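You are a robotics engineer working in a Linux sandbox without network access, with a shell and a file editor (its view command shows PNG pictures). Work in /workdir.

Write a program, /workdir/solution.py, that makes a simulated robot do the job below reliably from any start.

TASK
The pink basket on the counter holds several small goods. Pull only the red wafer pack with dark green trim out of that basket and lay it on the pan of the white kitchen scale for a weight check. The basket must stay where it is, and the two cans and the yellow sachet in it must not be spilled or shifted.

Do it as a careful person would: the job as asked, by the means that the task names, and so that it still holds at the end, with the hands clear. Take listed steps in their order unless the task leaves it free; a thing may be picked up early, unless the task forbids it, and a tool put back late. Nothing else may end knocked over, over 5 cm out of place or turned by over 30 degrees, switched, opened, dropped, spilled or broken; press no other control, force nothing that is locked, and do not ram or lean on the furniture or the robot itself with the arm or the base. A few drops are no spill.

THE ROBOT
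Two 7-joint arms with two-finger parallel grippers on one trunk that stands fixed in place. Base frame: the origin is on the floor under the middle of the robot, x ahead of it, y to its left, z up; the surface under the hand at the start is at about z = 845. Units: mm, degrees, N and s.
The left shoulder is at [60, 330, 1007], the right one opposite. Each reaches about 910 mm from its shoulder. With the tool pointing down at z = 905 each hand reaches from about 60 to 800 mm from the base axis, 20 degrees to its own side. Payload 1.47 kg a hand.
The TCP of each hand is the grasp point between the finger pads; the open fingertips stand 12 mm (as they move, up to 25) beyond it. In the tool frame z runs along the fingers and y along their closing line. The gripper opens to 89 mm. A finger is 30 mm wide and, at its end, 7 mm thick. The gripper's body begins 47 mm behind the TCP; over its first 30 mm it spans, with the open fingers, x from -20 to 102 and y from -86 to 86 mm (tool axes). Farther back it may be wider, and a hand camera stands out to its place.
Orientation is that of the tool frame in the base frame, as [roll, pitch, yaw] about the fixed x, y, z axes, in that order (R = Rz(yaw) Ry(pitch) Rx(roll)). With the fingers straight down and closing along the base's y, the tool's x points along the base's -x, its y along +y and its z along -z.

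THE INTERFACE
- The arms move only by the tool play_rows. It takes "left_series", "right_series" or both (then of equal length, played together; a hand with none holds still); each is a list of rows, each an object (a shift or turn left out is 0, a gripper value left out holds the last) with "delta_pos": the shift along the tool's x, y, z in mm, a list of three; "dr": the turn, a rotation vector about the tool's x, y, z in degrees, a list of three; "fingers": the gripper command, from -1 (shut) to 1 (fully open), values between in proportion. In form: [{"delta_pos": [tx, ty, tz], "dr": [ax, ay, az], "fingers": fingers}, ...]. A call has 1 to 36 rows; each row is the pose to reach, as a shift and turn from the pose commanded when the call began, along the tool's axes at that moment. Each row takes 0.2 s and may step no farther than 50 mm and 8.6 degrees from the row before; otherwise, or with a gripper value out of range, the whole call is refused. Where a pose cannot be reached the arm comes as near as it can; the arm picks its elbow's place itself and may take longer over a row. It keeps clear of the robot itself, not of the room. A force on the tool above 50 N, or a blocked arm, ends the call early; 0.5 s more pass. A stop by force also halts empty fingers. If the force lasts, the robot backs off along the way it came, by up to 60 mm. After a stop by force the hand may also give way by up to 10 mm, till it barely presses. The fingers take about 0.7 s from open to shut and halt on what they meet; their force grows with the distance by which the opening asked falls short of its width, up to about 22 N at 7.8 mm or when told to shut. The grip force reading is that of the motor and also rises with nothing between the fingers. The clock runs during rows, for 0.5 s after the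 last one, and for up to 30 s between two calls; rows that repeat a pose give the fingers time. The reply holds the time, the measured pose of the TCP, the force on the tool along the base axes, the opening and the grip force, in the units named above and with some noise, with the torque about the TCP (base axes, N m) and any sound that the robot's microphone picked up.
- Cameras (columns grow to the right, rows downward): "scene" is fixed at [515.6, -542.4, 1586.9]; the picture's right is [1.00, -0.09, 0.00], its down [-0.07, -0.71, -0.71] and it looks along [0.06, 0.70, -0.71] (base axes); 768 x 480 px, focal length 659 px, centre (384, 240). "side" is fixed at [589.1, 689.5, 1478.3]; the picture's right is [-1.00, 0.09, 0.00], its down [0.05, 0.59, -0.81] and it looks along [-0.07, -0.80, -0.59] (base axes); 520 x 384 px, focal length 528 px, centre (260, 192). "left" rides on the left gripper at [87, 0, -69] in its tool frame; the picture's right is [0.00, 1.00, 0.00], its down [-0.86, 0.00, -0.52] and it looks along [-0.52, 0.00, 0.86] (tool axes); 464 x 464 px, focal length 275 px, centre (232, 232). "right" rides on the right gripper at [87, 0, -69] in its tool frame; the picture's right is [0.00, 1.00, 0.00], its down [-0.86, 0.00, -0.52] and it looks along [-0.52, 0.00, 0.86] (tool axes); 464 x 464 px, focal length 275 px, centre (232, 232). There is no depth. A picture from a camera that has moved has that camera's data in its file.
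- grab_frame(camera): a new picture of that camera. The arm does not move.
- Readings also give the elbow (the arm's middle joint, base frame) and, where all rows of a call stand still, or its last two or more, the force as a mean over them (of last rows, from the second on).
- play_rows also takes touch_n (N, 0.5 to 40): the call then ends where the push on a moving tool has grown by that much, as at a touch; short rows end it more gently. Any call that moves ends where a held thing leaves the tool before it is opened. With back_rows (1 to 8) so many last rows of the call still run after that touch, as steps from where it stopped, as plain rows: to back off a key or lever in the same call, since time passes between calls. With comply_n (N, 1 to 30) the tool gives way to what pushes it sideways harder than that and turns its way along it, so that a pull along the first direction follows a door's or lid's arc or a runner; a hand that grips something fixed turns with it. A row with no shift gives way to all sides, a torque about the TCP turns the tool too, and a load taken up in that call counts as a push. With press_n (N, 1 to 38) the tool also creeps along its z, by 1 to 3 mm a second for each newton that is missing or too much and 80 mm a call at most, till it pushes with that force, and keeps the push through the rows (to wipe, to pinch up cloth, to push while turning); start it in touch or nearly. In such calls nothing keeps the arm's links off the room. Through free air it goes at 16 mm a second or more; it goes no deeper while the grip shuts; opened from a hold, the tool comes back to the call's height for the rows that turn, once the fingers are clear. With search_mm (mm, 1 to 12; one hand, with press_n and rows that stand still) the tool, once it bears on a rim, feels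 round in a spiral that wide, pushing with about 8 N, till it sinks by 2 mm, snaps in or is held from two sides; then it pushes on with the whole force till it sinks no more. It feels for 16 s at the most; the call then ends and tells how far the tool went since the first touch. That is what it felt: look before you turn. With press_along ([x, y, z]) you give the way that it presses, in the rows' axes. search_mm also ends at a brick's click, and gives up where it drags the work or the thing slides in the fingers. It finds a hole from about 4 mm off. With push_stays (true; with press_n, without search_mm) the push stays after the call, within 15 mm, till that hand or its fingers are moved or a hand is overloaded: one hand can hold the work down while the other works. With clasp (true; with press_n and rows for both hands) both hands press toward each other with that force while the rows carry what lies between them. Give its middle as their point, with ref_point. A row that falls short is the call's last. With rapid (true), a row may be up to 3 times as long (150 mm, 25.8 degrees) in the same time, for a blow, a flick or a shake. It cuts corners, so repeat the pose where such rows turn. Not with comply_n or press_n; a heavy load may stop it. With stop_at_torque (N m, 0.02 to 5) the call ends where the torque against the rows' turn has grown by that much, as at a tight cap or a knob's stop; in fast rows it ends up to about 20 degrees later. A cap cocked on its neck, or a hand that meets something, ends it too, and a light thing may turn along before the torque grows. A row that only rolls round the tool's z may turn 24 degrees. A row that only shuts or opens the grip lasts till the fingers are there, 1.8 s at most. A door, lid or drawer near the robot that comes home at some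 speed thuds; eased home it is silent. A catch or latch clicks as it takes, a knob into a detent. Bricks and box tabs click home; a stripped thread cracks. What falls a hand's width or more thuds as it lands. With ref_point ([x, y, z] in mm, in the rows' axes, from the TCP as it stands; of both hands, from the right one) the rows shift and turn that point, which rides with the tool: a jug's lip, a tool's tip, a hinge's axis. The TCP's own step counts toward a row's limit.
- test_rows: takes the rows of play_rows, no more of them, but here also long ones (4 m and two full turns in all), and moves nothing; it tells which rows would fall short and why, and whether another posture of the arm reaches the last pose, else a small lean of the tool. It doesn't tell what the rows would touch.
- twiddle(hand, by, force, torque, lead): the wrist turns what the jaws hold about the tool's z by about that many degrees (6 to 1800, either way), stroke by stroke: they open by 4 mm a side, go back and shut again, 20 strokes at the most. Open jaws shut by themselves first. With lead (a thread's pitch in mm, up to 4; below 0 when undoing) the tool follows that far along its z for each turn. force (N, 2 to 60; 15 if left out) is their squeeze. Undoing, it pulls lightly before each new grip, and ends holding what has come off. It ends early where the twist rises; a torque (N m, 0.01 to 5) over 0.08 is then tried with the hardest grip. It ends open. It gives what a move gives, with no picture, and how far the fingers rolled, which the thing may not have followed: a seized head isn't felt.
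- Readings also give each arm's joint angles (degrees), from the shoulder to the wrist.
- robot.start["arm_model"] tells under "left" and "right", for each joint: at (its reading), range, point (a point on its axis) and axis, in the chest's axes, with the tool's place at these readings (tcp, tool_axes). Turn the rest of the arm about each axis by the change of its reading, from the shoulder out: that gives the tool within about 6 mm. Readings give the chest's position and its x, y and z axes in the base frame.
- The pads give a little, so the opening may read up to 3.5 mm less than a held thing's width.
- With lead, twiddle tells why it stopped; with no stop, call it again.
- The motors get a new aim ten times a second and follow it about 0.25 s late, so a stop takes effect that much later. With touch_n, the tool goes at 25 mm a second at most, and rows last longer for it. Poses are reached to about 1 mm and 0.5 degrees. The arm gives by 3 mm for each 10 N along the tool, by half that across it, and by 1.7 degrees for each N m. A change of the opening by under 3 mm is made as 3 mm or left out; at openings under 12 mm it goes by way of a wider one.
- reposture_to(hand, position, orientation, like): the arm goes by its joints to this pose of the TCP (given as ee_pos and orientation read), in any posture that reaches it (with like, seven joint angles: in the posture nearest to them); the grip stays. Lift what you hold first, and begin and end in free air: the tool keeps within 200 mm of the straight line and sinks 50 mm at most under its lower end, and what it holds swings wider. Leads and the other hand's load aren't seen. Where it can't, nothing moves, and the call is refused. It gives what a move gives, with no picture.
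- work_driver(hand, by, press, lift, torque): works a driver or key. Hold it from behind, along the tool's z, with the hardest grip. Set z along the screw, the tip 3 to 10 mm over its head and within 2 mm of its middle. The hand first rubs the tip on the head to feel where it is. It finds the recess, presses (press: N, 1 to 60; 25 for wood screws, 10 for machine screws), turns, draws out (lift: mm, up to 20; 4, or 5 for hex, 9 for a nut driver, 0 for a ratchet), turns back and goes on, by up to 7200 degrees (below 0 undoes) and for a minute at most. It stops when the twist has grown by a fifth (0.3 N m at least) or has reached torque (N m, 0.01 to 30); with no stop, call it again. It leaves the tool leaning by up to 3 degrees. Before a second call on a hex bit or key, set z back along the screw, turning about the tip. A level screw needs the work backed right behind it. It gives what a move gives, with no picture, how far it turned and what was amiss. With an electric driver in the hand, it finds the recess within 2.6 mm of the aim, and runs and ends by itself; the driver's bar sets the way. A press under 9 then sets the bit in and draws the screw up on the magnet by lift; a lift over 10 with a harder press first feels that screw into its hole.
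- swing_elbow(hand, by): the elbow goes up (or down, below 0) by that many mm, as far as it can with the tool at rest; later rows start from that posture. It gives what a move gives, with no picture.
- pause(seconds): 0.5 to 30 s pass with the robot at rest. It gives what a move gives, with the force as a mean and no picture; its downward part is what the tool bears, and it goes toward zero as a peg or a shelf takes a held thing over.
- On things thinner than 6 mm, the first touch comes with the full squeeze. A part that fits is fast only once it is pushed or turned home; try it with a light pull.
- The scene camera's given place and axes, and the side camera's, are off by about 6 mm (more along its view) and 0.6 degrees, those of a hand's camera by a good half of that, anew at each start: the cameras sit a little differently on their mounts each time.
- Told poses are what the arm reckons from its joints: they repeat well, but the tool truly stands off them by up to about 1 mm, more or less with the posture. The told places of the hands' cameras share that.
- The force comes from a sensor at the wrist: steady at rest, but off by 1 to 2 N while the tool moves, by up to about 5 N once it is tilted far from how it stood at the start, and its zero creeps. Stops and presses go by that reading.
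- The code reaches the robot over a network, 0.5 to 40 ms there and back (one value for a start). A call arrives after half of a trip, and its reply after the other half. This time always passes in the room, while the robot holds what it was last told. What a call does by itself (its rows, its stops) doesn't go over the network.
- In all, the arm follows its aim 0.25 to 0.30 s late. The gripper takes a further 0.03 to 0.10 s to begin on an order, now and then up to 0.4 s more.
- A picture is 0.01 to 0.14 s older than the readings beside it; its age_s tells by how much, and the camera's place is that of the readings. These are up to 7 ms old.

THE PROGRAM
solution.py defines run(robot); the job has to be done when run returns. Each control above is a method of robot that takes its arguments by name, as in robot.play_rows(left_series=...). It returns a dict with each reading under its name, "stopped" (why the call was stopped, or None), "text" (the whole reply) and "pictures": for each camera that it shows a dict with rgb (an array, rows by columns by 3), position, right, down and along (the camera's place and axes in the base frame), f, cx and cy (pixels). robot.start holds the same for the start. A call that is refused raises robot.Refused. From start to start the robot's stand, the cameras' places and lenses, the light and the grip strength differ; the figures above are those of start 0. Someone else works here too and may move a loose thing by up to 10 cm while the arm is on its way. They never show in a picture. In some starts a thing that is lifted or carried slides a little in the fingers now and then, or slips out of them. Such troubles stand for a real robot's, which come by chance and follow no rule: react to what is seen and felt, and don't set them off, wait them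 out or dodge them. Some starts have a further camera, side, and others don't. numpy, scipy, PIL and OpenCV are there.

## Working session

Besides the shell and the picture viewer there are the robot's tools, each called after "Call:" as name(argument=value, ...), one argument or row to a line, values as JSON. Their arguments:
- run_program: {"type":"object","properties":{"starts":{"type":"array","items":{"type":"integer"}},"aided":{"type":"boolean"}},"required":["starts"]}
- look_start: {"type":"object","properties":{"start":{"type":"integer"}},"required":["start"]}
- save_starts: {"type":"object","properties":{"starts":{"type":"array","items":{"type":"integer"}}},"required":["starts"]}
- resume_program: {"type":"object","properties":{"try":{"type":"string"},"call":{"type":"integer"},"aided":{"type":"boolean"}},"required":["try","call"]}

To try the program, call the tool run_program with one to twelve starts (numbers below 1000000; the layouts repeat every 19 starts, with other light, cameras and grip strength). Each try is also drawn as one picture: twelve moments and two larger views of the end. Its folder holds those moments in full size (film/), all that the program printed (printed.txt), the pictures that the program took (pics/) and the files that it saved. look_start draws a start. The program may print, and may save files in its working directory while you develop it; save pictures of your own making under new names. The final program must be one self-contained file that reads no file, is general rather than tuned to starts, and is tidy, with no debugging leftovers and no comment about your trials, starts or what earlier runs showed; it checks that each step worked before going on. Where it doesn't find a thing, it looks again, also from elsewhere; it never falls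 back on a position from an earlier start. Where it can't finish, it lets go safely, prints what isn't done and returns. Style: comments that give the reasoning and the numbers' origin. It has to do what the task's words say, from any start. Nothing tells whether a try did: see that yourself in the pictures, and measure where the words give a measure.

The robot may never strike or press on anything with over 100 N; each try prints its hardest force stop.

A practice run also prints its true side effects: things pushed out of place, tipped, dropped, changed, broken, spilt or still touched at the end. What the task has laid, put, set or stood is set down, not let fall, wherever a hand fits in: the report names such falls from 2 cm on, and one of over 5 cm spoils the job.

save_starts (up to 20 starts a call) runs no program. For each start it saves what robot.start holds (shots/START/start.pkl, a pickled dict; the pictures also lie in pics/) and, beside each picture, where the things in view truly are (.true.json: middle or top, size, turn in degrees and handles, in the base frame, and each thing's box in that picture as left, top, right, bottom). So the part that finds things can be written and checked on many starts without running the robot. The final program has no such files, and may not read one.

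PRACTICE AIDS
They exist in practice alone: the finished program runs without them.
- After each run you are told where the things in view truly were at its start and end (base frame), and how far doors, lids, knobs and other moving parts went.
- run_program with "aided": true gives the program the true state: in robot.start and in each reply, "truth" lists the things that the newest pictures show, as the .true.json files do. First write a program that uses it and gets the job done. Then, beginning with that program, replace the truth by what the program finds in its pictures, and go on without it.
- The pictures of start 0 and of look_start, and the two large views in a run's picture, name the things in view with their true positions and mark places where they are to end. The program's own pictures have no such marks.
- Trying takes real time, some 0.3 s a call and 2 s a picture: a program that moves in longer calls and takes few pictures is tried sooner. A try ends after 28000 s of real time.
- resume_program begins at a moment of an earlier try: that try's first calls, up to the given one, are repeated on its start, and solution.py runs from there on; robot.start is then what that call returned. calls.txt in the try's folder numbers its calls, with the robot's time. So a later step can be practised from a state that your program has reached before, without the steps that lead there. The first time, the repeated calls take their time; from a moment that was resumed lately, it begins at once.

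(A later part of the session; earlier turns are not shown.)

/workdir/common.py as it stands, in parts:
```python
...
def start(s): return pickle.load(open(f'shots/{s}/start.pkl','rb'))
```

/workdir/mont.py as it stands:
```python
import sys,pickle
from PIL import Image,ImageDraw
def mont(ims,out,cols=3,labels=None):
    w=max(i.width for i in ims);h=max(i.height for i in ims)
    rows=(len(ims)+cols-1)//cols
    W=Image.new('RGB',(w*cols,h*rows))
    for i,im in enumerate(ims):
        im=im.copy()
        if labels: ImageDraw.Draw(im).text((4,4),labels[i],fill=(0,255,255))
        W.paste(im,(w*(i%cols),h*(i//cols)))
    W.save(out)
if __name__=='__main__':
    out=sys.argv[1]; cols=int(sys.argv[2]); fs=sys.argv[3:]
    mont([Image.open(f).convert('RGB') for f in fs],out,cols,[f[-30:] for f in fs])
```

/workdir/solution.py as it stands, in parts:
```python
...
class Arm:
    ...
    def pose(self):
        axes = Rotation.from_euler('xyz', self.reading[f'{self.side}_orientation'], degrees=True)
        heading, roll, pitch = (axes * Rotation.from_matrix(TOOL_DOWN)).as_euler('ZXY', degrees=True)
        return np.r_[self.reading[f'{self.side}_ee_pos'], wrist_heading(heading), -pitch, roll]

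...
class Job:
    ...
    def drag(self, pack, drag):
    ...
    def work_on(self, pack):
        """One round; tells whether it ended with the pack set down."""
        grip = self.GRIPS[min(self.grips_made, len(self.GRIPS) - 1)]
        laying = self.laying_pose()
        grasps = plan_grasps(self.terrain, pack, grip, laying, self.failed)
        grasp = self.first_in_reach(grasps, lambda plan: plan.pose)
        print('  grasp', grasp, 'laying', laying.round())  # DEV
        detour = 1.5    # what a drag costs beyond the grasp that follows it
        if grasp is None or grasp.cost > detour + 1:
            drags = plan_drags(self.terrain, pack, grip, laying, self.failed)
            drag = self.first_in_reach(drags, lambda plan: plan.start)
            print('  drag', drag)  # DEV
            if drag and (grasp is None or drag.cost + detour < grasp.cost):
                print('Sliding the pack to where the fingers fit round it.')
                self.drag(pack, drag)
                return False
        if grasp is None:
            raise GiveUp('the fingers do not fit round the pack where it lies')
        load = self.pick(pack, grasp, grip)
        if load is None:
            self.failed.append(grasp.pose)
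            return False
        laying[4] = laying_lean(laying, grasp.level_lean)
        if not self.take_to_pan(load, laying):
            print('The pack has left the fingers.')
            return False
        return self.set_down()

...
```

```bash
cd /workdir && python3 - <<'E'
s=open('solution.py').read()
s=s.replace("""print('  grasp', grasp, 'laying', laying.round())  # DEV""","""print('  grasp', grasp and (round(float(grasp.cost), 1), grasp.pose.round().tolist(), grasp.opening, grasp.margin))  # DEV""")
s=s.replace("""print('  drag', drag)  # DEV""","""print('  drag', drag and (round(float(drag.cost), 1), drag.start.round().tolist(), drag.shift.round().tolist()))  # DEV""")
open('solution.py','w').write(s)
E
for d in runs/005_start*; do echo $d; head -c 500 $d/printed.txt; echo; done | head -120
```

```text
runs/005_start1
['scene', 'right', 'left', 'side']
look t 3.3 want [ 545.  -72. 1130.] pos [ 545.7  -72.7 1129.8] [-179.8, -27.1, 89.8] F [0.6, -0.4, 0.0] w 88.8 0.0 j [44.7, 7.3, -30.0, 88.1, 30.3, 79.6, -78.7] elbow [137.0, -290.9, 1292.0] stop None []
hover t 5.0 want [ 455.   16. 1030.] pos [ 454.3   16.2 1030.3] [179.8, -27.0, 90.1] F [0.3, -0.5, -0.2] w 76.0 0.1 j [53.8, -2.7, -20.1, 115.8, 26.6, 53.9, -69.8] elbow [95.2, -312.1, 1301.9] stop None []
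hover t 6.3 want [455.  16. 940.] pos [455.2  15.8 939.
runs/005_start10
['scene', 'right', 'left', 'side']
look t 3.5 want [ 545.  -72. 1130.] pos [ 545.9  -72.9 1129.5] [-179.8, -26.9, 89.8] F [0.6, -0.6, 0.4] w 88.8 0.1 j [55.9, 8.4, -42.7, 87.9, 32.3, 80.5, -79.9] elbow [134.9, -283.0, 1291.1] stop None []
hover t 5.2 want [ 455.   16. 1030.] pos [ 454.6   16.7 1030.6] [179.9, -26.9, 89.9] F [-0.5, 0.2, 0.1] w 75.9 0.1 j [66.2, -2.8, -32.2, 115.5, 25.7, 53.9, -69.1] elbow [97.9, -314.0, 1302.1] stop None []
hover t 6.5 want [455.  16. 940.] pos [454.7  16.6 939.9
runs/005_start11
['scene', 'right', 'left', 'side']
look t 3.4 want [ 595.  -72. 1130.] pos [ 595.1  -71.4 1129.6] [-179.9, -27.0, 90.0] F [0.2, -0.5, -0.6] w 88.9 0.0 j [50.9, 22.9, -48.7, 72.8, 43.9, 89.2, -84.8] elbow [183.0, -242.0, 1263.2] stop None []
hover t 5.2 want [ 505.   16. 1030.] pos [ 505.6   15.7 1030.1] [-179.9, -27.0, 90.0] F [0.0, -0.1, -0.1] w 76.0 0.1 j [71.5, 8.4, -44.5, 104.8, 34.5, 60.4, -77.2] elbow [120.1, -266.0, 1291.2] stop None []
hover t 6.4 want [505.  16. 940.] pos [505.   15.6 9
runs/005_start12
['scene', 'right', 'left', 'side']
look t 3.5 want [ 595.  -72. 1130.] pos [ 595.7  -71.4 1130.4] [180.0, -26.8, 90.0] F [-0.2, 0.2, -0.7] w 88.9 0.2 j [42.0, 20.0, -35.1, 73.0, 37.9, 86.5, -82.1] elbow [184.8, -258.1, 1267.9] stop None []
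hover t 5.2 want [ 505.   16. 1030.] pos [ 504.4   15.7 1030. ] [179.9, -27.3, 89.9] F [0.0, 0.1, -0.8] w 75.9 0.1 j [57.0, 6.5, -28.7, 105.7, 31.8, 58.7, -75.5] elbow [124.2, -277.9, 1293.1] stop None []
hover t 6.4 want [505.  16. 940.] pos [505.   16.2 939.
runs/005_start2
['scene', 'right', 'left', 'side']
look t 3.5 want [ 595.  -72. 1130.] pos [ 595.  -72. 1129.] [-179.7, -27.0, 90.0] F [0.1, 0.4, -0.4] w 88.8 0.0 j [42.3, 20.0, -35.7, 73.3, 38.4, 86.7, -82.5] elbow [184.1, -258.0, 1268.1] stop None []
hover t 5.0 want [ 505.   16. 1030.] pos [ 506.1   15.7 1030.4] [179.7, -26.9, 90.0] F [-0.1, -0.2, 0.5] w 75.9 0.1 j [61.9, 7.1, -33.9, 105.2, 32.2, 59.0, -75.7] elbow [123.0, -273.9, 1292.3] stop None []
hover t 6.4 want [505.  16. 940.] pos [504.5  16.4 940.1]
runs/005_start3
['scene', 'right', 'left', 'side']
look t 3.4 want [ 595.  -22. 1130.] pos [ 595.4  -22.9 1129.8] [-179.8, -27.1, 90.1] F [0.3, -0.3, 0.2] w 88.9 0.0 j [41.6, 23.1, -30.2, 68.5, 37.8, 85.2, -77.3] elbow [195.1, -246.0, 1258.8] stop None []
hover t 5.1 want [ 505.   66. 1030.] pos [ 505.9   66.6 1029.9] [179.8, -27.0, 89.8] F [-0.2, -0.9, 0.5] w 75.9 0.1 j [60.6, 12.5, -29.0, 99.1, 33.7, 58.5, -71.8] elbow [135.2, -247.9, 1283.0] stop None []
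hover t 6.5 want [505.  66. 940.] pos [504.7  66.  939
runs/005_start4
['scene', 'right', 'left', 'side']
look t 3.6 want [ 545.  -72. 1130.] pos [ 545.2  -72.6 1129.7] [-180.0, -27.1, 89.9] F [-0.3, -0.5, -0.7] w 88.9 0.1 j [45.4, 7.0, -30.5, 88.5, 30.1, 79.3, -78.7] elbow [135.9, -290.9, 1292.1] stop None []
hover t 5.2 want [ 455.   16. 1030.] pos [ 454.2   15.4 1030.5] [179.8, -27.0, 89.9] F [-0.2, -0.2, 0.0] w 76.0 0.1 j [54.4, -2.8, -20.7, 115.8, 26.5, 54.0, -69.6] elbow [94.9, -312.0, 1301.8] stop None []
hover t 6.4 want [455.  16. 940.] pos [455.9  16.1 94
runs/005_start5
['scene', 'right', 'left', 'side']
look t 3.6 want [ 595.  -72. 1130.] pos [ 594.5  -72.3 1130.1] [-179.9, -27.2, 89.9] F [-0.2, 0.0, -0.2] w 88.9 0.0 j [44.0, 20.1, -38.0, 73.6, 39.2, 86.7, -82.8] elbow [183.1, -255.9, 1268.1] stop None []
hover t 5.2 want [ 505.   16. 1030.] pos [ 506.    15.1 1029.2] [-180.0, -26.8, 90.0] F [0.4, -0.2, 0.1] w 76.0 0.1 j [63.6, 7.5, -35.9, 105.0, 32.7, 59.6, -76.1] elbow [123.1, -272.1, 1291.9] stop None []
hover t 6.4 want [505.  16. 940.] pos [504.8  16.8 94
runs/005_start6
['scene', 'right', 'left', 'side']
look t 3.7 want [ 595.  -22. 1130.] pos [ 595.   -22.3 1129.7] [-180.0, -26.9, 89.9] F [0.4, 0.4, 0.1] w 88.9 0.0 j [41.5, 22.8, -29.7, 68.8, 37.2, 84.6, -76.9] elbow [194.0, -246.0, 1258.9] stop None []
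hover t 5.4 want [ 505.   66. 1030.] pos [ 503.9   66.3 1030.7] [179.9, -26.9, 90.0] F [0.1, 0.0, -0.4] w 76.0 0.1 j [59.7, 12.1, -27.8, 99.1, 33.1, 58.8, -71.5] elbow [134.8, -250.0, 1283.8] stop None []
hover t 6.6 want [505.  66. 940.] pos [506.7  66.2 940.3
runs/005_start7
['scene', 'right', 'left', 'side']
look t 3.6 want [ 545.  -72. 1130.] pos [ 544.9  -72.4 1129.9] [-179.6, -26.9, 89.6] F [0.2, -0.1, -0.2] w 88.9 0.1 j [52.8, 8.0, -39.1, 87.8, 31.6, 80.4, -79.2] elbow [134.9, -284.9, 1290.9] stop None []
hover t 5.1 want [ 455.   16. 1030.] pos [ 455.1   16.5 1029.9] [179.8, -26.9, 90.3] F [0.2, 0.0, -0.1] w 76.0 0.0 j [62.6, -2.6, -28.8, 115.5, 26.1, 54.1, -69.7] elbow [98.0, -311.9, 1301.9] stop None []
hover t 6.3 want [455.  16. 940.] pos [455.   15.4 940.
runs/005_start8
['scene', 'right', 'left', 'side']
look t 3.5 want [ 595.  -72. 1130.] pos [ 595.7  -72.1 1129.8] [-179.9, -27.0, 89.7] F [0.1, 0.1, 0.6] w 88.7 0.1 j [41.2, 19.6, -33.9, 73.5, 37.5, 86.1, -81.9] elbow [184.0, -260.0, 1268.1] stop None []
hover t 5.4 want [ 505.   16. 1030.] pos [ 503.6   16.4 1029.6] [-180.0, -27.2, 90.4] F [0.2, -0.2, 0.2] w 76.2 0.1 j [55.8, 6.5, -27.3, 105.6, 31.5, 58.8, -75.6] elbow [125.0, -278.1, 1292.8] stop None []
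hover t 6.6 want [505.  16. 940.] pos [506.2  14.8 940.
runs/005_start9
['scene', 'right', 'left', 'side']
look t 3.5 want [ 595.  -22. 1130.] pos [ 596.   -22.3 1130.3] [179.9, -27.1, 90.0] F [-0.1, 0.2, -0.6] w 88.9 0.0 j [41.2, 22.9, -29.4, 68.6, 37.3, 84.6, -77.0] elbow [194.1, -247.1, 1259.0] stop None []
hover t 5.1 want [ 505.   66. 1030.] pos [ 503.4   66.  1030.1] [179.9, -27.1, 90.1] F [-0.1, 0.0, -0.3] w 76.0 0.1 j [59.2, 11.9, -27.2, 99.6, 33.1, 58.4, -71.7] elbow [135.0, -251.0, 1284.1] stop None []
hover t 6.4 want [505.  66. 940.] pos [505.2  65.4 939
```

Call:
run_program(
  starts=[26,27,28,29,30,31,32,33],
)

```text
start 26: the program ran to its end; ended at 113 s after 70 calls; force stops 0; side effects: none; picture: runs/013_start26/film.png
truly, at the start (base frame, mm): wafer pack middle [455.0, 18.0, 859.0], turned -90.0 degrees; kitchen scale pan top [723.0, -50.0, 863.0], turned -90.0 degrees; liver spread can middle [405.0, 110.0, 867.0], turned -90.0 degrees; mango drink sachet middle [455.0, -88.0, 853.0], turned -90.0 degrees; meat loaf can middle [510.0, 113.0, 891.0], turned -90.0 degrees; pink basket middle [455.0, 0.0, 879.0], turned -90.0 degrees; refill bottle cap middle [650.0, 225.0, 1033.0], turned -90.0 degrees; fish sauce cap middle [640.0, -230.0, 1011.0], turned -50.0 degrees; soy sauce cap middle [630.0, -315.0, 1033.0], turned -160.0 degrees; empty refill bottle middle [650.0, 225.0, 942.0], turned -90.0 degrees; fish sauce bottle middle [640.0, -230.0, 930.0], turned -50.0 degrees; soy sauce bottle middle [630.0, -315.0, 942.0], turned -160.0 degrees; soy sauce cap middle [645.0, -400.0, 1033.0], turned 70.0 degrees; kitchen scale tare button middle [619.0, -105.0, 864.0], slid to -0.0 (shut 0.0, open 2.0); soy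 sauce cap middle [635.0, -480.0, 1033.0], turned 25.0 degrees; soy sauce bottle middle [645.0, -400.0, 942.0], turned 70.0 degrees
truly, at the end (base frame, mm): wafer pack middle [717.0, -50.0, 872.0]; kitchen scale pan top [723.0, -50.0, 863.0], turned -90.0 degrees; liver spread can middle [405.0, 110.0, 867.0], turned -90.0 degrees; mango drink sachet middle [455.0, -88.0, 853.0], turned -90.0 degrees; meat loaf can middle [510.0, 113.0, 891.0], turned -90.0 degrees; pink basket middle [455.0, 0.0, 879.0], turned -90.0 degrees; fish sauce cap middle [640.0, -230.0, 1011.0], turned -50.0 degrees; kitchen scale tare button middle [619.0, -105.0, 864.0], slid to -0.0 (shut 0.0, open 2.0); kitchen scale middle [705.0, -50.0, 854.0], turned -90.0 degrees; fish sauce bottle middle [640.0, -230.0, 930.0], turned -50.0 degrees; refill bottle cap middle [650.0, 225.0, 1033.0], turned -90.0 degrees; rice scoop middle [720.0, 110.0, 866.0], turned 2.0 degrees; soy sauce cap middle [630.0, -315.0, 1033.0], turned -160.0 degrees; empty refill bottle middle [650.0, 225.0, 942.0], turned -90.0 degrees; sponge middle [810.0, -185.0, 861.0], turned 0.0 degrees; soy sauce bottle middle [630.0, -315.0, 942.0], turned -160.0 degrees
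truly, parts that move: kitchen scale tare button slides from 0 (shut) to 2 (open) mm: -0 at the start, -0 to -0 on the way, -0 at the end; left counter cupboard door turns from 0 (shut) to 108 (open) degrees: 0 at the start, 0 to 0 on the way, 0 at the end
Scores: basket 0.82 scale 0.77 cans [0.86, 0.84] sachet 0.71
Basket at [455.0, -1.0, 914.0], turned 90 degrees; scale at [704.0, -51.0, 864.0], turned -0 degrees.
Wafer pack at [455.0, 16.0, 860.0], turned 90 degrees.
  pitch 0 roll -2 score 0.77
  grasp (0.5, [455.0, 19.0, 879.0, -90.0, 10.0, 0.0], 80, 10)
  recheck [ 2.  -0.5  0.1] turn 0 score 0.82
  touched True height 877.7 planned 878.6
  recheck [-0.3 -0.1 -0. ] turn 0 score 0.68
  held? area 3353 corr 0.40
  held? area 3440 corr 0.41
The pack has left the fingers.
Wafer pack at [458.0, 14.0, 862.0], turned 92 degrees.
  pitch 3 roll -5 score 0.69
  grasp (0.5, [457.0, 20.0, 880.0, -88.0, 20.0, 0.0], 80, 10)
  recheck [ 1.9 -2.5  0. ] turn 0 score 0.65
  touched False height 880.0 planned 880.0
  recheck [1.7 0.4 0.2] turn 6 score 0.54
  held? area 2504 corr 0.98
  held? area 4169 corr 0.99
Wafer pack at [718.0, -52.0, 875.0], turned 5 degrees.
  pitch -1 roll 5 score 0.43
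Done: the wafer pack lies on the pan of the scale.

start 27: the program ran to its end; ended at 83 s after 52 calls; force stops 0; side effects: none; picture: runs/013_start27/film.png
truly, at the start (base frame, mm): wafer pack middle [505.0, 18.0, 859.0], turned -90.0 degrees; kitchen scale pan top [773.0, -50.0, 863.0], turned -90.0 degrees; liver spread can middle [455.0, 110.0, 867.0], turned -90.0 degrees; mango drink sachet middle [505.0, -88.0, 853.0], turned -90.0 degrees; meat loaf can middle [560.0, 113.0, 891.0], turned -90.0 degrees; pink basket middle [505.0, 0.0, 879.0], turned -90.0 degrees; fish sauce cap middle [690.0, -230.0, 1011.0], turned -50.0 degrees; refill bottle cap middle [700.0, 225.0, 1033.0], turned -90.0 degrees; soy sauce cap middle [680.0, -315.0, 1033.0], turned -160.0 degrees; fish sauce bottle middle [690.0, -230.0, 930.0], turned -50.0 degrees; kitchen scale tare button middle [669.0, -105.0, 864.0], slid to -0.0 (shut 0.0, open 2.0); empty refill bottle middle [700.0, 225.0, 942.0], turned -90.0 degrees; soy sauce bottle middle [680.0, -315.0, 942.0], turned -160.0 degrees; soy sauce cap middle [695.0, -400.0, 1033.0], turned 70.0 degrees
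truly, at the end (base frame, mm): wafer pack middle [767.0, -49.0, 872.0]; kitchen scale pan top [773.0, -50.0, 863.0], turned -90.0 degrees; liver spread can middle [455.0, 110.0, 867.0], turned -90.0 degrees; mango drink sachet middle [505.0, -88.0, 853.0], turned -90.0 degrees; meat loaf can middle [560.0, 113.0, 891.0], turned -90.0 degrees; pink basket middle [505.0, 0.0, 879.0], turned -90.0 degrees; fish sauce cap middle [690.0, -230.0, 1011.0], turned -50.0 degrees; kitchen scale tare button middle [669.0, -105.0, 864.0], slid to -0.0 (shut 0.0, open 2.0); kitchen scale middle [755.0, -50.0, 854.0], turned -90.0 degrees; fish sauce bottle middle [690.0, -230.0, 930.0], turned -50.0 degrees; refill bottle cap middle [700.0, 225.0, 1033.0], turned -90.0 degrees; rice scoop middle [770.0, 110.0, 866.0], turned 2.0 degrees; soy sauce cap middle [680.0, -315.0, 1033.0], turned -160.0 degrees; empty refill bottle middle [700.0, 225.0, 942.0], turned -90.0 degrees; sponge middle [860.0, -185.0, 861.0], turned 0.0 degrees; soy sauce bottle middle [680.0, -315.0, 942.0], turned -160.0 degrees
truly, parts that move: kitchen scale tare button slides from 0 (shut) to 2 (open) mm: -0 at the start, -0 to -0 on the way, -0 at the end; left counter cupboard door turns from 0 (shut) to 108 (open) degrees: 0 at the start, 0 to 0 on the way, 0 at the end
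Scores: basket 0.81 scale 0.77 cans [0.84, 0.84] sachet 0.70
Basket at [503.0, 2.0, 913.0], turned 91 degrees; scale at [753.0, -46.0, 863.0], turned 1 degrees.
Wafer pack at [503.0, 19.0, 861.0], turned 91 degrees.
  pitch 0 roll -1 score 0.74
  grasp (0.5, [503.0, 24.0, 879.0, -89.0, 20.0, 0.0], 80, 10)
  recheck [ 1.8 -4.2 -0. ] turn 0 score 0.71
  touched False height 879.5 planned 879.5
  recheck [-0.1 -0.8 -0. ] turn 0 score 0.63
  held? area 3413 corr 0.95
  held? area 4390 corr 1.00
Wafer pack at [766.0, -47.0, 874.0], turned 1 degrees.
  pitch -3 roll 5 score 0.50
Done: the wafer pack lies on the pan of the scale.

start 28: the program ran to its end; ended at 169 s after 144 calls; force stops 0; side effects: none; picture: runs/013_start28/film.png
truly, at the start (base frame, mm): wafer pack middle [505.0, 68.0, 859.0], turned -90.0 degrees; kitchen scale pan top [773.0, 0.0, 863.0], turned -90.0 degrees; liver spread can middle [455.0, 160.0, 867.0], turned -90.0 degrees; mango drink sachet middle [505.0, -38.0, 853.0], turned -90.0 degrees; meat loaf can middle [560.0, 163.0, 891.0], turned -90.0 degrees; pink basket middle [505.0, 50.0, 879.0], turned -90.0 degrees; soy sauce cap middle [680.0, -265.0, 1033.0], turned -160.0 degrees; fish sauce cap middle [690.0, -180.0, 1011.0], turned -50.0 degrees; refill bottle cap middle [700.0, 275.0, 1033.0], turned -90.0 degrees; soy sauce bottle middle [680.0, -265.0, 942.0], turned -160.0 degrees; fish sauce bottle middle [690.0, -180.0, 930.0], turned -50.0 degrees; soy sauce cap middle [695.0, -350.0, 1033.0], turned 70.0 degrees; empty refill bottle middle [700.0, 275.0, 942.0], turned -90.0 degrees; kitchen scale tare button middle [669.0, -55.0, 864.0], slid to -0.0 (shut 0.0, open 2.0); soy sauce cap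 middle [685.0, -430.0, 1033.0], turned 25.0 degrees; soy sauce bottle middle [695.0, -350.0, 942.0], turned 70.0 degrees
truly, at the end (base frame, mm): wafer pack middle [764.0, -1.0, 873.0]; kitchen scale pan top [773.0, 0.0, 863.0], turned -90.0 degrees; liver spread can middle [455.0, 160.0, 867.0], turned -90.0 degrees; mango drink sachet middle [505.0, -38.0, 853.0], turned -90.0 degrees; meat loaf can middle [560.0, 163.0, 891.0], turned -90.0 degrees; pink basket middle [505.0, 50.0, 879.0], turned -90.0 degrees; fish sauce cap middle [690.0, -180.0, 1011.0], turned -50.0 degrees; kitchen scale tare button middle [669.0, -55.0, 864.0], slid to -0.0 (shut 0.0, open 2.0); kitchen scale middle [755.0, 0.0, 854.0], turned -90.0 degrees; fish sauce bottle middle [690.0, -180.0, 930.0], turned -50.0 degrees; soy sauce cap middle [680.0, -265.0, 1033.0], turned -160.0 degrees; refill bottle cap middle [700.0, 275.0, 1033.0], turned -90.0 degrees; rice scoop middle [770.0, 160.0, 866.0], turned 2.0 degrees; soy sauce bottle middle [680.0, -265.0, 942.0], turned -160.0 degrees; empty refill bottle middle [700.0, 275.0, 942.0], turned -90.0 degrees; sponge middle [860.0, -135.0, 861.0], turned 0.0 degrees
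truly, parts that move: kitchen scale tare button slides from 0 (shut) to 2 (open) mm: -0 at the start, -0 to -0 on the way, -0 at the end; left counter cupboard door turns from 0 (shut) to 108 (open) degrees: 0 at the start, 0 to 0 on the way, 0 at the end
Scores: basket 0.79 scale 0.77 cans [0.83, 0.83] sachet 0.71
Basket at [502.0, 48.0, 913.0], turned 90 degrees; scale at [752.0, -2.0, 863.0], turned -0 degrees.
Wafer pack at [503.0, 65.0, 859.0], turned 90 degrees.
  pitch -0 roll -1 score 0.76
  grasp (0.9, [503.0, 59.0, 879.0, 90.0, 20.0, 0.0], 80, 10)
  recheck [ 0.8  2.7 -0. ] turn 1 score 0.97
  touched True height 879.0 planned 879.4
  recheck [ 0.3 -1.2  0. ] turn 1 score 0.95
  held? area 5678 corr 0.95
  held? area 7501 corr 0.99
Wafer pack at [801.0, -4.0, 874.0], turned -3 degrees.
  pitch -6 roll 4 score 0.32
  grasp (0.8, [785.0, -3.0, 894.0, -3.0, 30.0, 0.0], 80, 10)
  recheck [-23.7   2.6   2.6] turn 1 score 0.49
The pack is not where it was.
Wafer pack at [770.0, -2.0, 878.0], turned -2 degrees.
  pitch -10 roll 4 score 0.45
  grasp (0.2, [762.0, -2.0, 894.0, -2.0, 30.0, 0.0], 80, 10)
  recheck [ 5.1 -0.  -0.9] turn 1 score 0.52
  touched True height 893.5 planned 893.9
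  recheck [ 3.7 -0.3 -0.7] turn 0 score 0.48
  held? area 2059 corr 0.33
  held? area 2111 corr 0.33
The pack has left the fingers.
Wafer pack at [740.0, -7.0, 881.0], turned 176 degrees.
  pitch 14 roll -4 score 0.43
  grasp (0.1, [735.0, -6.0, 893.0, -5.0, 20.0, 0.0], 80, 10)
  recheck [11.3 -1.4 -2.8] turn 2 score 0.46
  touched True height 892.7 planned 893.2
  recheck [ 6.4  0.8 -1.4] turn 0 score 0.37
  held? area 3091 corr 0.90
  held? area 2968 corr 0.83
Wafer pack at [762.0, -3.0, 877.0], turned -2 degrees.
  pitch -4 roll 12 score 0.35
Done: the wafer pack lies on the pan of the scale.

start 29: the program ran to its end; ended at 170 s after 90 calls; force stops 0; side effects: none; picture: runs/013_start29/film.png
truly, at the start (base frame, mm): wafer pack middle [455.0, 18.0, 859.0], turned -90.0 degrees; kitchen scale pan top [723.0, -50.0, 863.0], turned -90.0 degrees; liver spread can middle [405.0, 110.0, 867.0], turned -90.0 degrees; mango drink sachet middle [455.0, -88.0, 853.0], turned -90.0 degrees; meat loaf can middle [510.0, 113.0, 891.0], turned -90.0 degrees; pink basket middle [455.0, 0.0, 879.0], turned -90.0 degrees; fish sauce cap middle [640.0, -230.0, 1011.0], turned -50.0 degrees; soy sauce cap middle [630.0, -315.0, 1033.0], turned -160.0 degrees; refill bottle cap middle [650.0, 225.0, 1033.0], turned -90.0 degrees; fish sauce bottle middle [640.0, -230.0, 930.0], turned -50.0 degrees; kitchen scale tare button middle [619.0, -105.0, 864.0], slid to -0.0 (shut 0.0, open 2.0); soy sauce bottle middle [630.0, -315.0, 942.0], turned -160.0 degrees; soy sauce cap middle [645.0, -400.0, 1033.0], turned 70.0 degrees; empty refill bottle middle [650.0, 225.0, 942.0], turned -90.0 degrees; soy sauce bottle middle [645.0, -400.0, 942.0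], turned 70.0 degrees; kitchen scale middle [705.0, -50.0, 854.0], turned -90.0 degrees
truly, at the end (base frame, mm): wafer pack middle [724.0, -46.0, 872.0]; kitchen scale pan top [723.0, -50.0, 863.0], turned -90.0 degrees; liver spread can middle [405.0, 110.0, 867.0], turned -90.0 degrees; mango drink sachet middle [455.0, -88.0, 853.0], turned -90.0 degrees; meat loaf can middle [510.0, 113.0, 891.0], turned -90.0 degrees; pink basket middle [455.0, 0.0, 879.0], turned -90.0 degrees; fish sauce cap middle [640.0, -230.0, 1011.0], turned -50.0 degrees; refill bottle cap middle [650.0, 225.0, 1033.0], turned -90.0 degrees; soy sauce cap middle [630.0, -315.0, 1033.0], turned -160.0 degrees; kitchen scale tare button middle [619.0, -105.0, 864.0], slid to -0.0 (shut 0.0, open 2.0); fish sauce bottle middle [640.0, -230.0, 930.0], turned -50.0 degrees; kitchen scale middle [705.0, -50.0, 854.0], turned -90.0 degrees; empty refill bottle middle [650.0, 225.0, 942.0], turned -90.0 degrees; rice scoop middle [720.0, 110.0, 866.0], turned 2.0 degrees; soy sauce bottle middle [630.0, -315.0, 942.0], turned -160.0 degrees; soy sauce cap middle [645.0, -400.0, 1033.0], turned 70.0 degrees
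truly, parts that move: kitchen scale tare button slides from 0 (shut) to 2 (open) mm: -0 at the start, -0 to -0 on the way, -0 at the end; left counter cupboard door turns from 0 (shut) to 108 (open) degrees: 0 at the start, 0 to 0 on the way, 0 at the end
Scores: basket 0.83 scale 0.77 cans [0.85, 0.84] sachet 0.71
Basket at [456.0, -0.0, 915.0], turned 90 degrees; scale at [705.0, -50.0, 865.0], turned -0 degrees.
Wafer pack at [457.0, 17.0, 859.0], turned 90 degrees.
  pitch -0 roll -2 score 0.77
  grasp (0.5, [457.0, 14.0, 879.0, 90.0, 10.0, 0.0], 80, 10)
  recheck [0.  0.7 0. ] turn 0 score 0.96
  touched True height 878.6 planned 879.4
  recheck [ 0.1 -0.8  0. ] turn 1 score 0.86
  held? area 6649 corr 0.99
  held? area 7940 corr 1.00
Not done: the wafer pack is not laid on the pan (the wafer pack was not found).

start 30: the program ran to its end; ended at 83 s after 52 calls; force stops 0; side effects: none; picture: runs/013_start30/film.png
truly, at the start (base frame, mm): wafer pack middle [505.0, 18.0, 859.0], turned -90.0 degrees; kitchen scale pan top [773.0, -50.0, 863.0], turned -90.0 degrees; liver spread can middle [455.0, 110.0, 867.0], turned -90.0 degrees; mango drink sachet middle [505.0, -88.0, 853.0], turned -90.0 degrees; meat loaf can middle [560.0, 113.0, 891.0], turned -90.0 degrees; pink basket middle [505.0, 0.0, 879.0], turned -90.0 degrees; fish sauce cap middle [690.0, -230.0, 1011.0], turned -50.0 degrees; soy sauce cap middle [680.0, -315.0, 1033.0], turned -160.0 degrees; refill bottle cap middle [700.0, 225.0, 1033.0], turned -90.0 degrees; fish sauce bottle middle [690.0, -230.0, 930.0], turned -50.0 degrees; soy sauce bottle middle [680.0, -315.0, 942.0], turned -160.0 degrees; kitchen scale tare button middle [669.0, -105.0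, 864.0], slid to -0.0 (shut 0.0, open 2.0); soy sauce cap middle [695.0, -400.0, 1033.0], turned 70.0 degrees; empty refill bottle middle [700.0, 225.0, 942.0], turned -90.0 degrees
truly, at the end (base frame, mm): wafer pack middle [768.0, -50.0, 872.0]; kitchen scale pan top [773.0, -50.0, 863.0], turned -90.0 degrees; liver spread can middle [455.0, 110.0, 867.0], turned -90.0 degrees; mango drink sachet middle [505.0, -88.0, 853.0], turned -90.0 degrees; meat loaf can middle [560.0, 113.0, 891.0], turned -90.0 degrees; pink basket middle [505.0, 0.0, 879.0], turned -90.0 degrees; fish sauce cap middle [690.0, -230.0, 1011.0], turned -50.0 degrees; kitchen scale tare button middle [669.0, -105.0, 864.0], slid to -0.0 (shut 0.0, open 2.0); kitchen scale middle [755.0, -50.0, 854.0], turned -90.0 degrees; fish sauce bottle middle [690.0, -230.0, 930.0], turned -50.0 degrees; refill bottle cap middle [700.0, 225.0, 1033.0], turned -90.0 degrees; rice scoop middle [770.0, 110.0, 866.0], turned 2.0 degrees; soy sauce cap middle [680.0, -315.0, 1033.0], turned -160.0 degrees; empty refill bottle middle [700.0, 225.0, 942.0], turned -90.0 degrees; sponge middle [860.0, -185.0, 861.0], turned 0.0 degrees; soy sauce bottle middle [680.0, -315.0, 942.0], turned -160.0 degrees
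truly, parts that move: kitchen scale tare button slides from 0 (shut) to 2 (open) mm: -0 at the start, -0 to -0 on the way, -0 at the end; left counter cupboard door turns from 0 (shut) to 108 (open) degrees: 0 at the start, 0 to 0 on the way, 0 at the end
Scores: basket 0.79 scale 0.75 cans [0.84, 0.83] sachet 0.66
Basket at [502.0, 0.0, 914.0], turned 90 degrees; scale at [752.0, -49.0, 864.0], turned 0 degrees.
Wafer pack at [503.0, 17.0, 861.0], turned 90 degrees.
  pitch 0 roll -1 score 0.74
  grasp (0.5, [503.0, 23.0, 880.0, -90.0, 20.0, 0.0], 80, 10)
  recheck [ 0.6 -0.4  0. ] turn 0 score 0.81
  touched False height 880.3 planned 880.3
  recheck [-0.1 -0.4 -0. ] turn 0 score 0.64
  held? area 3682 corr 0.99
  held? area 4083 corr 1.00
Wafer pack at [766.0, -50.0, 874.0], turned 1 degrees.
  pitch -2 roll 8 score 0.48
Done: the wafer pack lies on the pan of the scale.

start 31: the program ran to its end; ended at 78 s after 52 calls; force stops 0; side effects: none; picture: runs/013_start31/film.png
truly, at the start (base frame, mm): wafer pack middle [505.0, 18.0, 859.0], turned -90.0 degrees; kitchen scale pan top [773.0, -50.0, 863.0], turned -90.0 degrees; liver spread can middle [455.0, 110.0, 867.0], turned -90.0 degrees; mango drink sachet middle [505.0, -88.0, 853.0], turned -90.0 degrees; meat loaf can middle [560.0, 113.0, 891.0], turned -90.0 degrees; pink basket middle [505.0, 0.0, 879.0], turned -90.0 degrees; fish sauce cap middle [690.0, -230.0, 1011.0], turned -50.0 degrees; soy sauce cap middle [680.0, -315.0, 1033.0], turned -160.0 degrees; refill bottle cap middle [700.0, 225.0, 1033.0], turned -90.0 degrees; fish sauce bottle middle [690.0, -230.0, 930.0], turned -50.0 degrees; soy sauce bottle middle [680.0, -315.0, 942.0], turned -160.0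 degrees; kitchen scale tare button middle [669.0, -105.0, 864.0], slid to -0.0 (shut 0.0, open 2.0); soy sauce cap middle [695.0, -400.0, 1033.0], turned 70.0 degrees; empty refill bottle middle [700.0, 225.0, 942.0], turned -90.0 degrees
truly, at the end (base frame, mm): wafer pack middle [767.0, -50.0, 872.0]; kitchen scale pan top [773.0, -50.0, 863.0], turned -90.0 degrees; liver spread can middle [455.0, 110.0, 867.0], turned -90.0 degrees; mango drink sachet middle [505.0, -88.0, 853.0], turned -90.0 degrees; meat loaf can middle [560.0, 113.0, 891.0], turned -90.0 degrees; pink basket middle [505.0, 0.0, 879.0], turned -90.0 degrees; fish sauce cap middle [690.0, -230.0, 1011.0], turned -50.0 degrees; kitchen scale tare button middle [669.0, -105.0, 864.0], slid to -0.0 (shut 0.0, open 2.0); kitchen scale middle [755.0, -50.0, 854.0], turned -90.0 degrees; fish sauce bottle middle [690.0, -230.0, 930.0], turned -50.0 degrees; refill bottle cap middle [700.0, 225.0, 1033.0], turned -90.0 degrees; rice scoop middle [770.0, 110.0, 866.0], turned 2.0 degrees; soy sauce cap middle [680.0, -315.0, 1033.0], turned -160.0 degrees; empty refill bottle middle [700.0, 225.0, 942.0], turned -90.0 degrees; sponge middle [860.0, -185.0, 861.0], turned 0.0 degrees; soy sauce bottle middle [680.0, -315.0, 942.0], turned -160.0 degrees
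truly, parts that move: kitchen scale tare button slides from 0 (shut) to 2 (open) mm: -0 at the start, -0 to -0 on the way, -0 at the end; left counter cupboard door turns from 0 (shut) to 108 (open) degrees: 0 at the start, 0 to 0 on the way, 0 at the end
Scores: basket 0.81 scale 0.74 cans [0.81, 0.84] sachet 0.69
Basket at [502.0, 1.0, 915.0], turned 90 degrees; scale at [752.0, -47.0, 865.0], turned 0 degrees.
Wafer pack at [503.0, 18.0, 862.0], turned 90 degrees.
  pitch 1 roll -2 score 0.73
  grasp (0.5, [503.0, 24.0, 881.0, -90.0, 20.0, 0.0], 80, 10)
  recheck [ 1.5 -3.2  0. ] turn 0 score 0.67
  touched False height 880.6 planned 880.6
  recheck [-0.3 -0.4 -0. ] turn 0 score 0.64
  held? area 2095 corr 0.97
  held? area 4155 corr 1.00
Wafer pack at [765.0, -50.0, 875.0], turned 1 degrees.
  pitch -1 roll 1 score 0.51
Done: the wafer pack lies on the pan of the scale.

start 32: the program ran to its end; ended at 78 s after 52 calls; force stops 0; side effects: none; picture: runs/013_start32/film.png
truly, at the start (base frame, mm): wafer pack middle [505.0, 18.0, 859.0], turned -90.0 degrees; kitchen scale pan top [773.0, -50.0, 863.0], turned -90.0 degrees; liver spread can middle [455.0, 110.0, 867.0], turned -90.0 degrees; mango drink sachet middle [505.0, -88.0, 853.0], turned -90.0 degrees; meat loaf can middle [560.0, 113.0, 891.0], turned -90.0 degrees; pink basket middle [505.0, 0.0, 879.0], turned -90.0 degrees; fish sauce cap middle [690.0, -230.0, 1011.0], turned -50.0 degrees; soy sauce cap middle [680.0, -315.0, 1033.0], turned -160.0 degrees; refill bottle cap middle [700.0, 225.0, 1033.0], turned -90.0 degrees; fish sauce bottle middle [690.0, -230.0, 930.0], turned -50.0 degrees; soy sauce bottle middle [680.0, -315.0, 942.0], turned -160.0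 degrees; kitchen scale tare button middle [669.0, -105.0, 864.0], slid to -0.0 (shut 0.0, open 2.0); soy sauce cap middle [695.0, -400.0, 1033.0], turned 70.0 degrees; empty refill bottle middle [700.0, 225.0, 942.0], turned -90.0 degrees; soy sauce bottle middle [695.0, -400.0, 942.0], turned 70.0 degrees
truly, at the end (base frame, mm): wafer pack middle [766.0, -51.0, 872.0]; kitchen scale pan top [773.0, -50.0, 863.0], turned -90.0 degrees; liver spread can middle [455.0, 110.0, 867.0], turned -90.0 degrees; mango drink sachet middle [505.0, -88.0, 853.0], turned -90.0 degrees; meat loaf can middle [560.0, 113.0, 891.0], turned -90.0 degrees; pink basket middle [505.0, 0.0, 879.0], turned -90.0 degrees; fish sauce cap middle [690.0, -230.0, 1011.0], turned -50.0 degrees; kitchen scale tare button middle [669.0, -105.0, 864.0], slid to -0.0 (shut 0.0, open 2.0); kitchen scale middle [755.0, -50.0, 854.0], turned -90.0 degrees; fish sauce bottle middle [690.0, -230.0, 930.0], turned -50.0 degrees; refill bottle cap middle [700.0, 225.0, 1033.0], turned -90.0 degrees; rice scoop middle [770.0, 110.0, 866.0], turned 2.0 degrees; soy sauce cap middle [680.0, -315.0, 1033.0], turned -160.0 degrees; empty refill bottle middle [700.0, 225.0, 942.0], turned -90.0 degrees; sponge middle [860.0, -185.0, 861.0], turned 0.0 degrees; soy sauce bottle middle [680.0, -315.0, 942.0], turned -160.0 degrees
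truly, parts that move: kitchen scale tare button slides from 0 (shut) to 2 (open) mm: -0 at the start, -0 to -0 on the way, -0 at the end
Scores: basket 0.80 scale 0.75 cans [0.82, 0.82] sachet 0.70
Basket at [503.0, -0.0, 916.0], turned 91 degrees; scale at [753.0, -50.0, 866.0], turned 0 degrees.
Wafer pack at [503.0, 17.0, 862.0], turned 91 degrees.
  pitch 0 roll -3 score 0.74
  grasp (0.6, [503.0, 23.0, 882.0, -89.0, 20.0, 0.0], 80, 10)
  recheck [-0.3 -1.  -0. ] turn 0 score 0.79
  touched False height 881.8 planned 881.8
  recheck [ 0.3 -0.5  0. ] turn 0 score 0.68
  held? area 2849 corr 0.99
  held? area 4246 corr 0.96
Wafer pack at [764.0, -51.0, 876.0], turned -0 degrees.
  pitch 0 roll 1 score 0.49
Done: the wafer pack lies on the pan of the scale.

start 33: the program ran to its end; ended at 83 s after 53 calls; force stops 0; side effects: none; picture: runs/013_start33/film.png
truly, at the start (base frame, mm): wafer pack middle [505.0, 18.0, 859.0], turned -90.0 degrees; kitchen scale pan top [773.0, -50.0, 863.0], turned -90.0 degrees; liver spread can middle [455.0, 110.0, 867.0], turned -90.0 degrees; mango drink sachet middle [505.0, -88.0, 853.0], turned -90.0 degrees; meat loaf can middle [560.0, 113.0, 891.0], turned -90.0 degrees; pink basket middle [505.0, 0.0, 879.0], turned -90.0 degrees; fish sauce cap middle [690.0, -230.0, 1011.0], turned -50.0 degrees; refill bottle cap middle [700.0, 225.0, 1033.0], turned -90.0 degrees; soy sauce cap middle [680.0, -315.0, 1033.0], turned -160.0 degrees; fish sauce bottle middle [690.0, -230.0, 930.0], turned -50.0 degrees; kitchen scale tare button middle [669.0, -105.0, 864.0], slid to -0.0 (shut 0.0, open 2.0); empty refill bottle middle [700.0, 225.0, 942.0], turned -90.0 degrees; soy sauce bottle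 middle [680.0, -315.0, 942.0], turned -160.0 degrees; soy sauce cap middle [695.0, -400.0, 1033.0], turned 70.0 degrees
truly, at the end (base frame, mm): wafer pack middle [772.0, -50.0, 872.0]; kitchen scale pan top [773.0, -50.0, 863.0], turned -90.0 degrees; liver spread can middle [455.0, 110.0, 867.0], turned -90.0 degrees; mango drink sachet middle [505.0, -88.0, 853.0], turned -90.0 degrees; meat loaf can middle [560.0, 113.0, 891.0], turned -90.0 degrees; pink basket middle [505.0, 0.0, 879.0], turned -90.0 degrees; fish sauce cap middle [690.0, -230.0, 1011.0], turned -50.0 degrees; kitchen scale tare button middle [669.0, -105.0, 864.0], slid to -0.0 (shut 0.0, open 2.0); kitchen scale middle [755.0, -50.0, 854.0], turned -90.0 degrees; fish sauce bottle middle [690.0, -230.0, 930.0], turned -50.0 degrees; refill bottle cap middle [700.0, 225.0, 1033.0], turned -90.0 degrees; rice scoop middle [770.0, 110.0, 866.0], turned 2.0 degrees; soy sauce cap middle [680.0, -315.0, 1033.0], turned -160.0 degrees; empty refill bottle middle [700.0, 225.0, 942.0], turned -90.0 degrees; sponge middle [860.0, -185.0, 861.0], turned 0.0 degrees; soy sauce bottle middle [680.0, -315.0, 942.0], turned -160.0 degrees
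truly, parts that move: kitchen scale tare button slides from 0 (shut) to 2 (open) mm: -0 at the start, -0 to -0 on the way, -0 at the end
Scores: basket 0.80 scale 0.78 cans [0.86, 0.84] sachet 0.69
Basket at [506.0, 0.0, 914.0], turned 90 degrees; scale at [756.0, -49.0, 864.0], turned -0 degrees.
Wafer pack at [507.0, 17.0, 860.0], turned 90 degrees.
  pitch 0 roll -2 score 0.77
  grasp (0.7, [507.0, 23.0, 880.0, -90.0, 20.0, 0.0], 80, 10)
  recheck [ 0.9 -1.9  0. ] turn 0 score 0.70
  touched False height 879.6 planned 879.6
  recheck [ 0.3 -0.3  0. ] turn 0 score 0.61
  held? area 2877 corr 0.98
  held? area 4779 corr 1.00
Wafer pack at [774.0, -51.0, 875.0], turned 3 degrees.
  pitch -2 roll 4 score 0.52
Done: the wafer pack lies on the pan of the scale.
```

```bash
cd /workdir && cat > vr.py <<'E'
import sys,glob
from PIL import Image
from mont import mont
d=sys.argv[1]; a=int(sys.argv[2]); b=int(sys.argv[3]); sz=int(sys.argv[4]) if len(sys.argv)>4 else 320
fs=sorted(glob.glob(f'runs/{d}/pics/*_right.png'))[a:b]
mont([Image.open(f).convert('RGB').resize((sz,sz)) for f in fs],'/tmp/vr.png',4 if sz<400 else 3,[f[-13:] for f in fs])
print(len(glob.glob(f'runs/{d}/pics/*_right.png')))
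E
python3 vr.py 013_start26 7 23 && cp /tmp/vr.png /tmp/vr26.png; python3 vr.py 013_start28 8 24 && cp /tmp/vr.png /tmp/vr28.png;  python3 vr.py 013_start29 10 18 && cp /tmp/vr.png /tmp/vr29.png
```

```text
24
38
32
```

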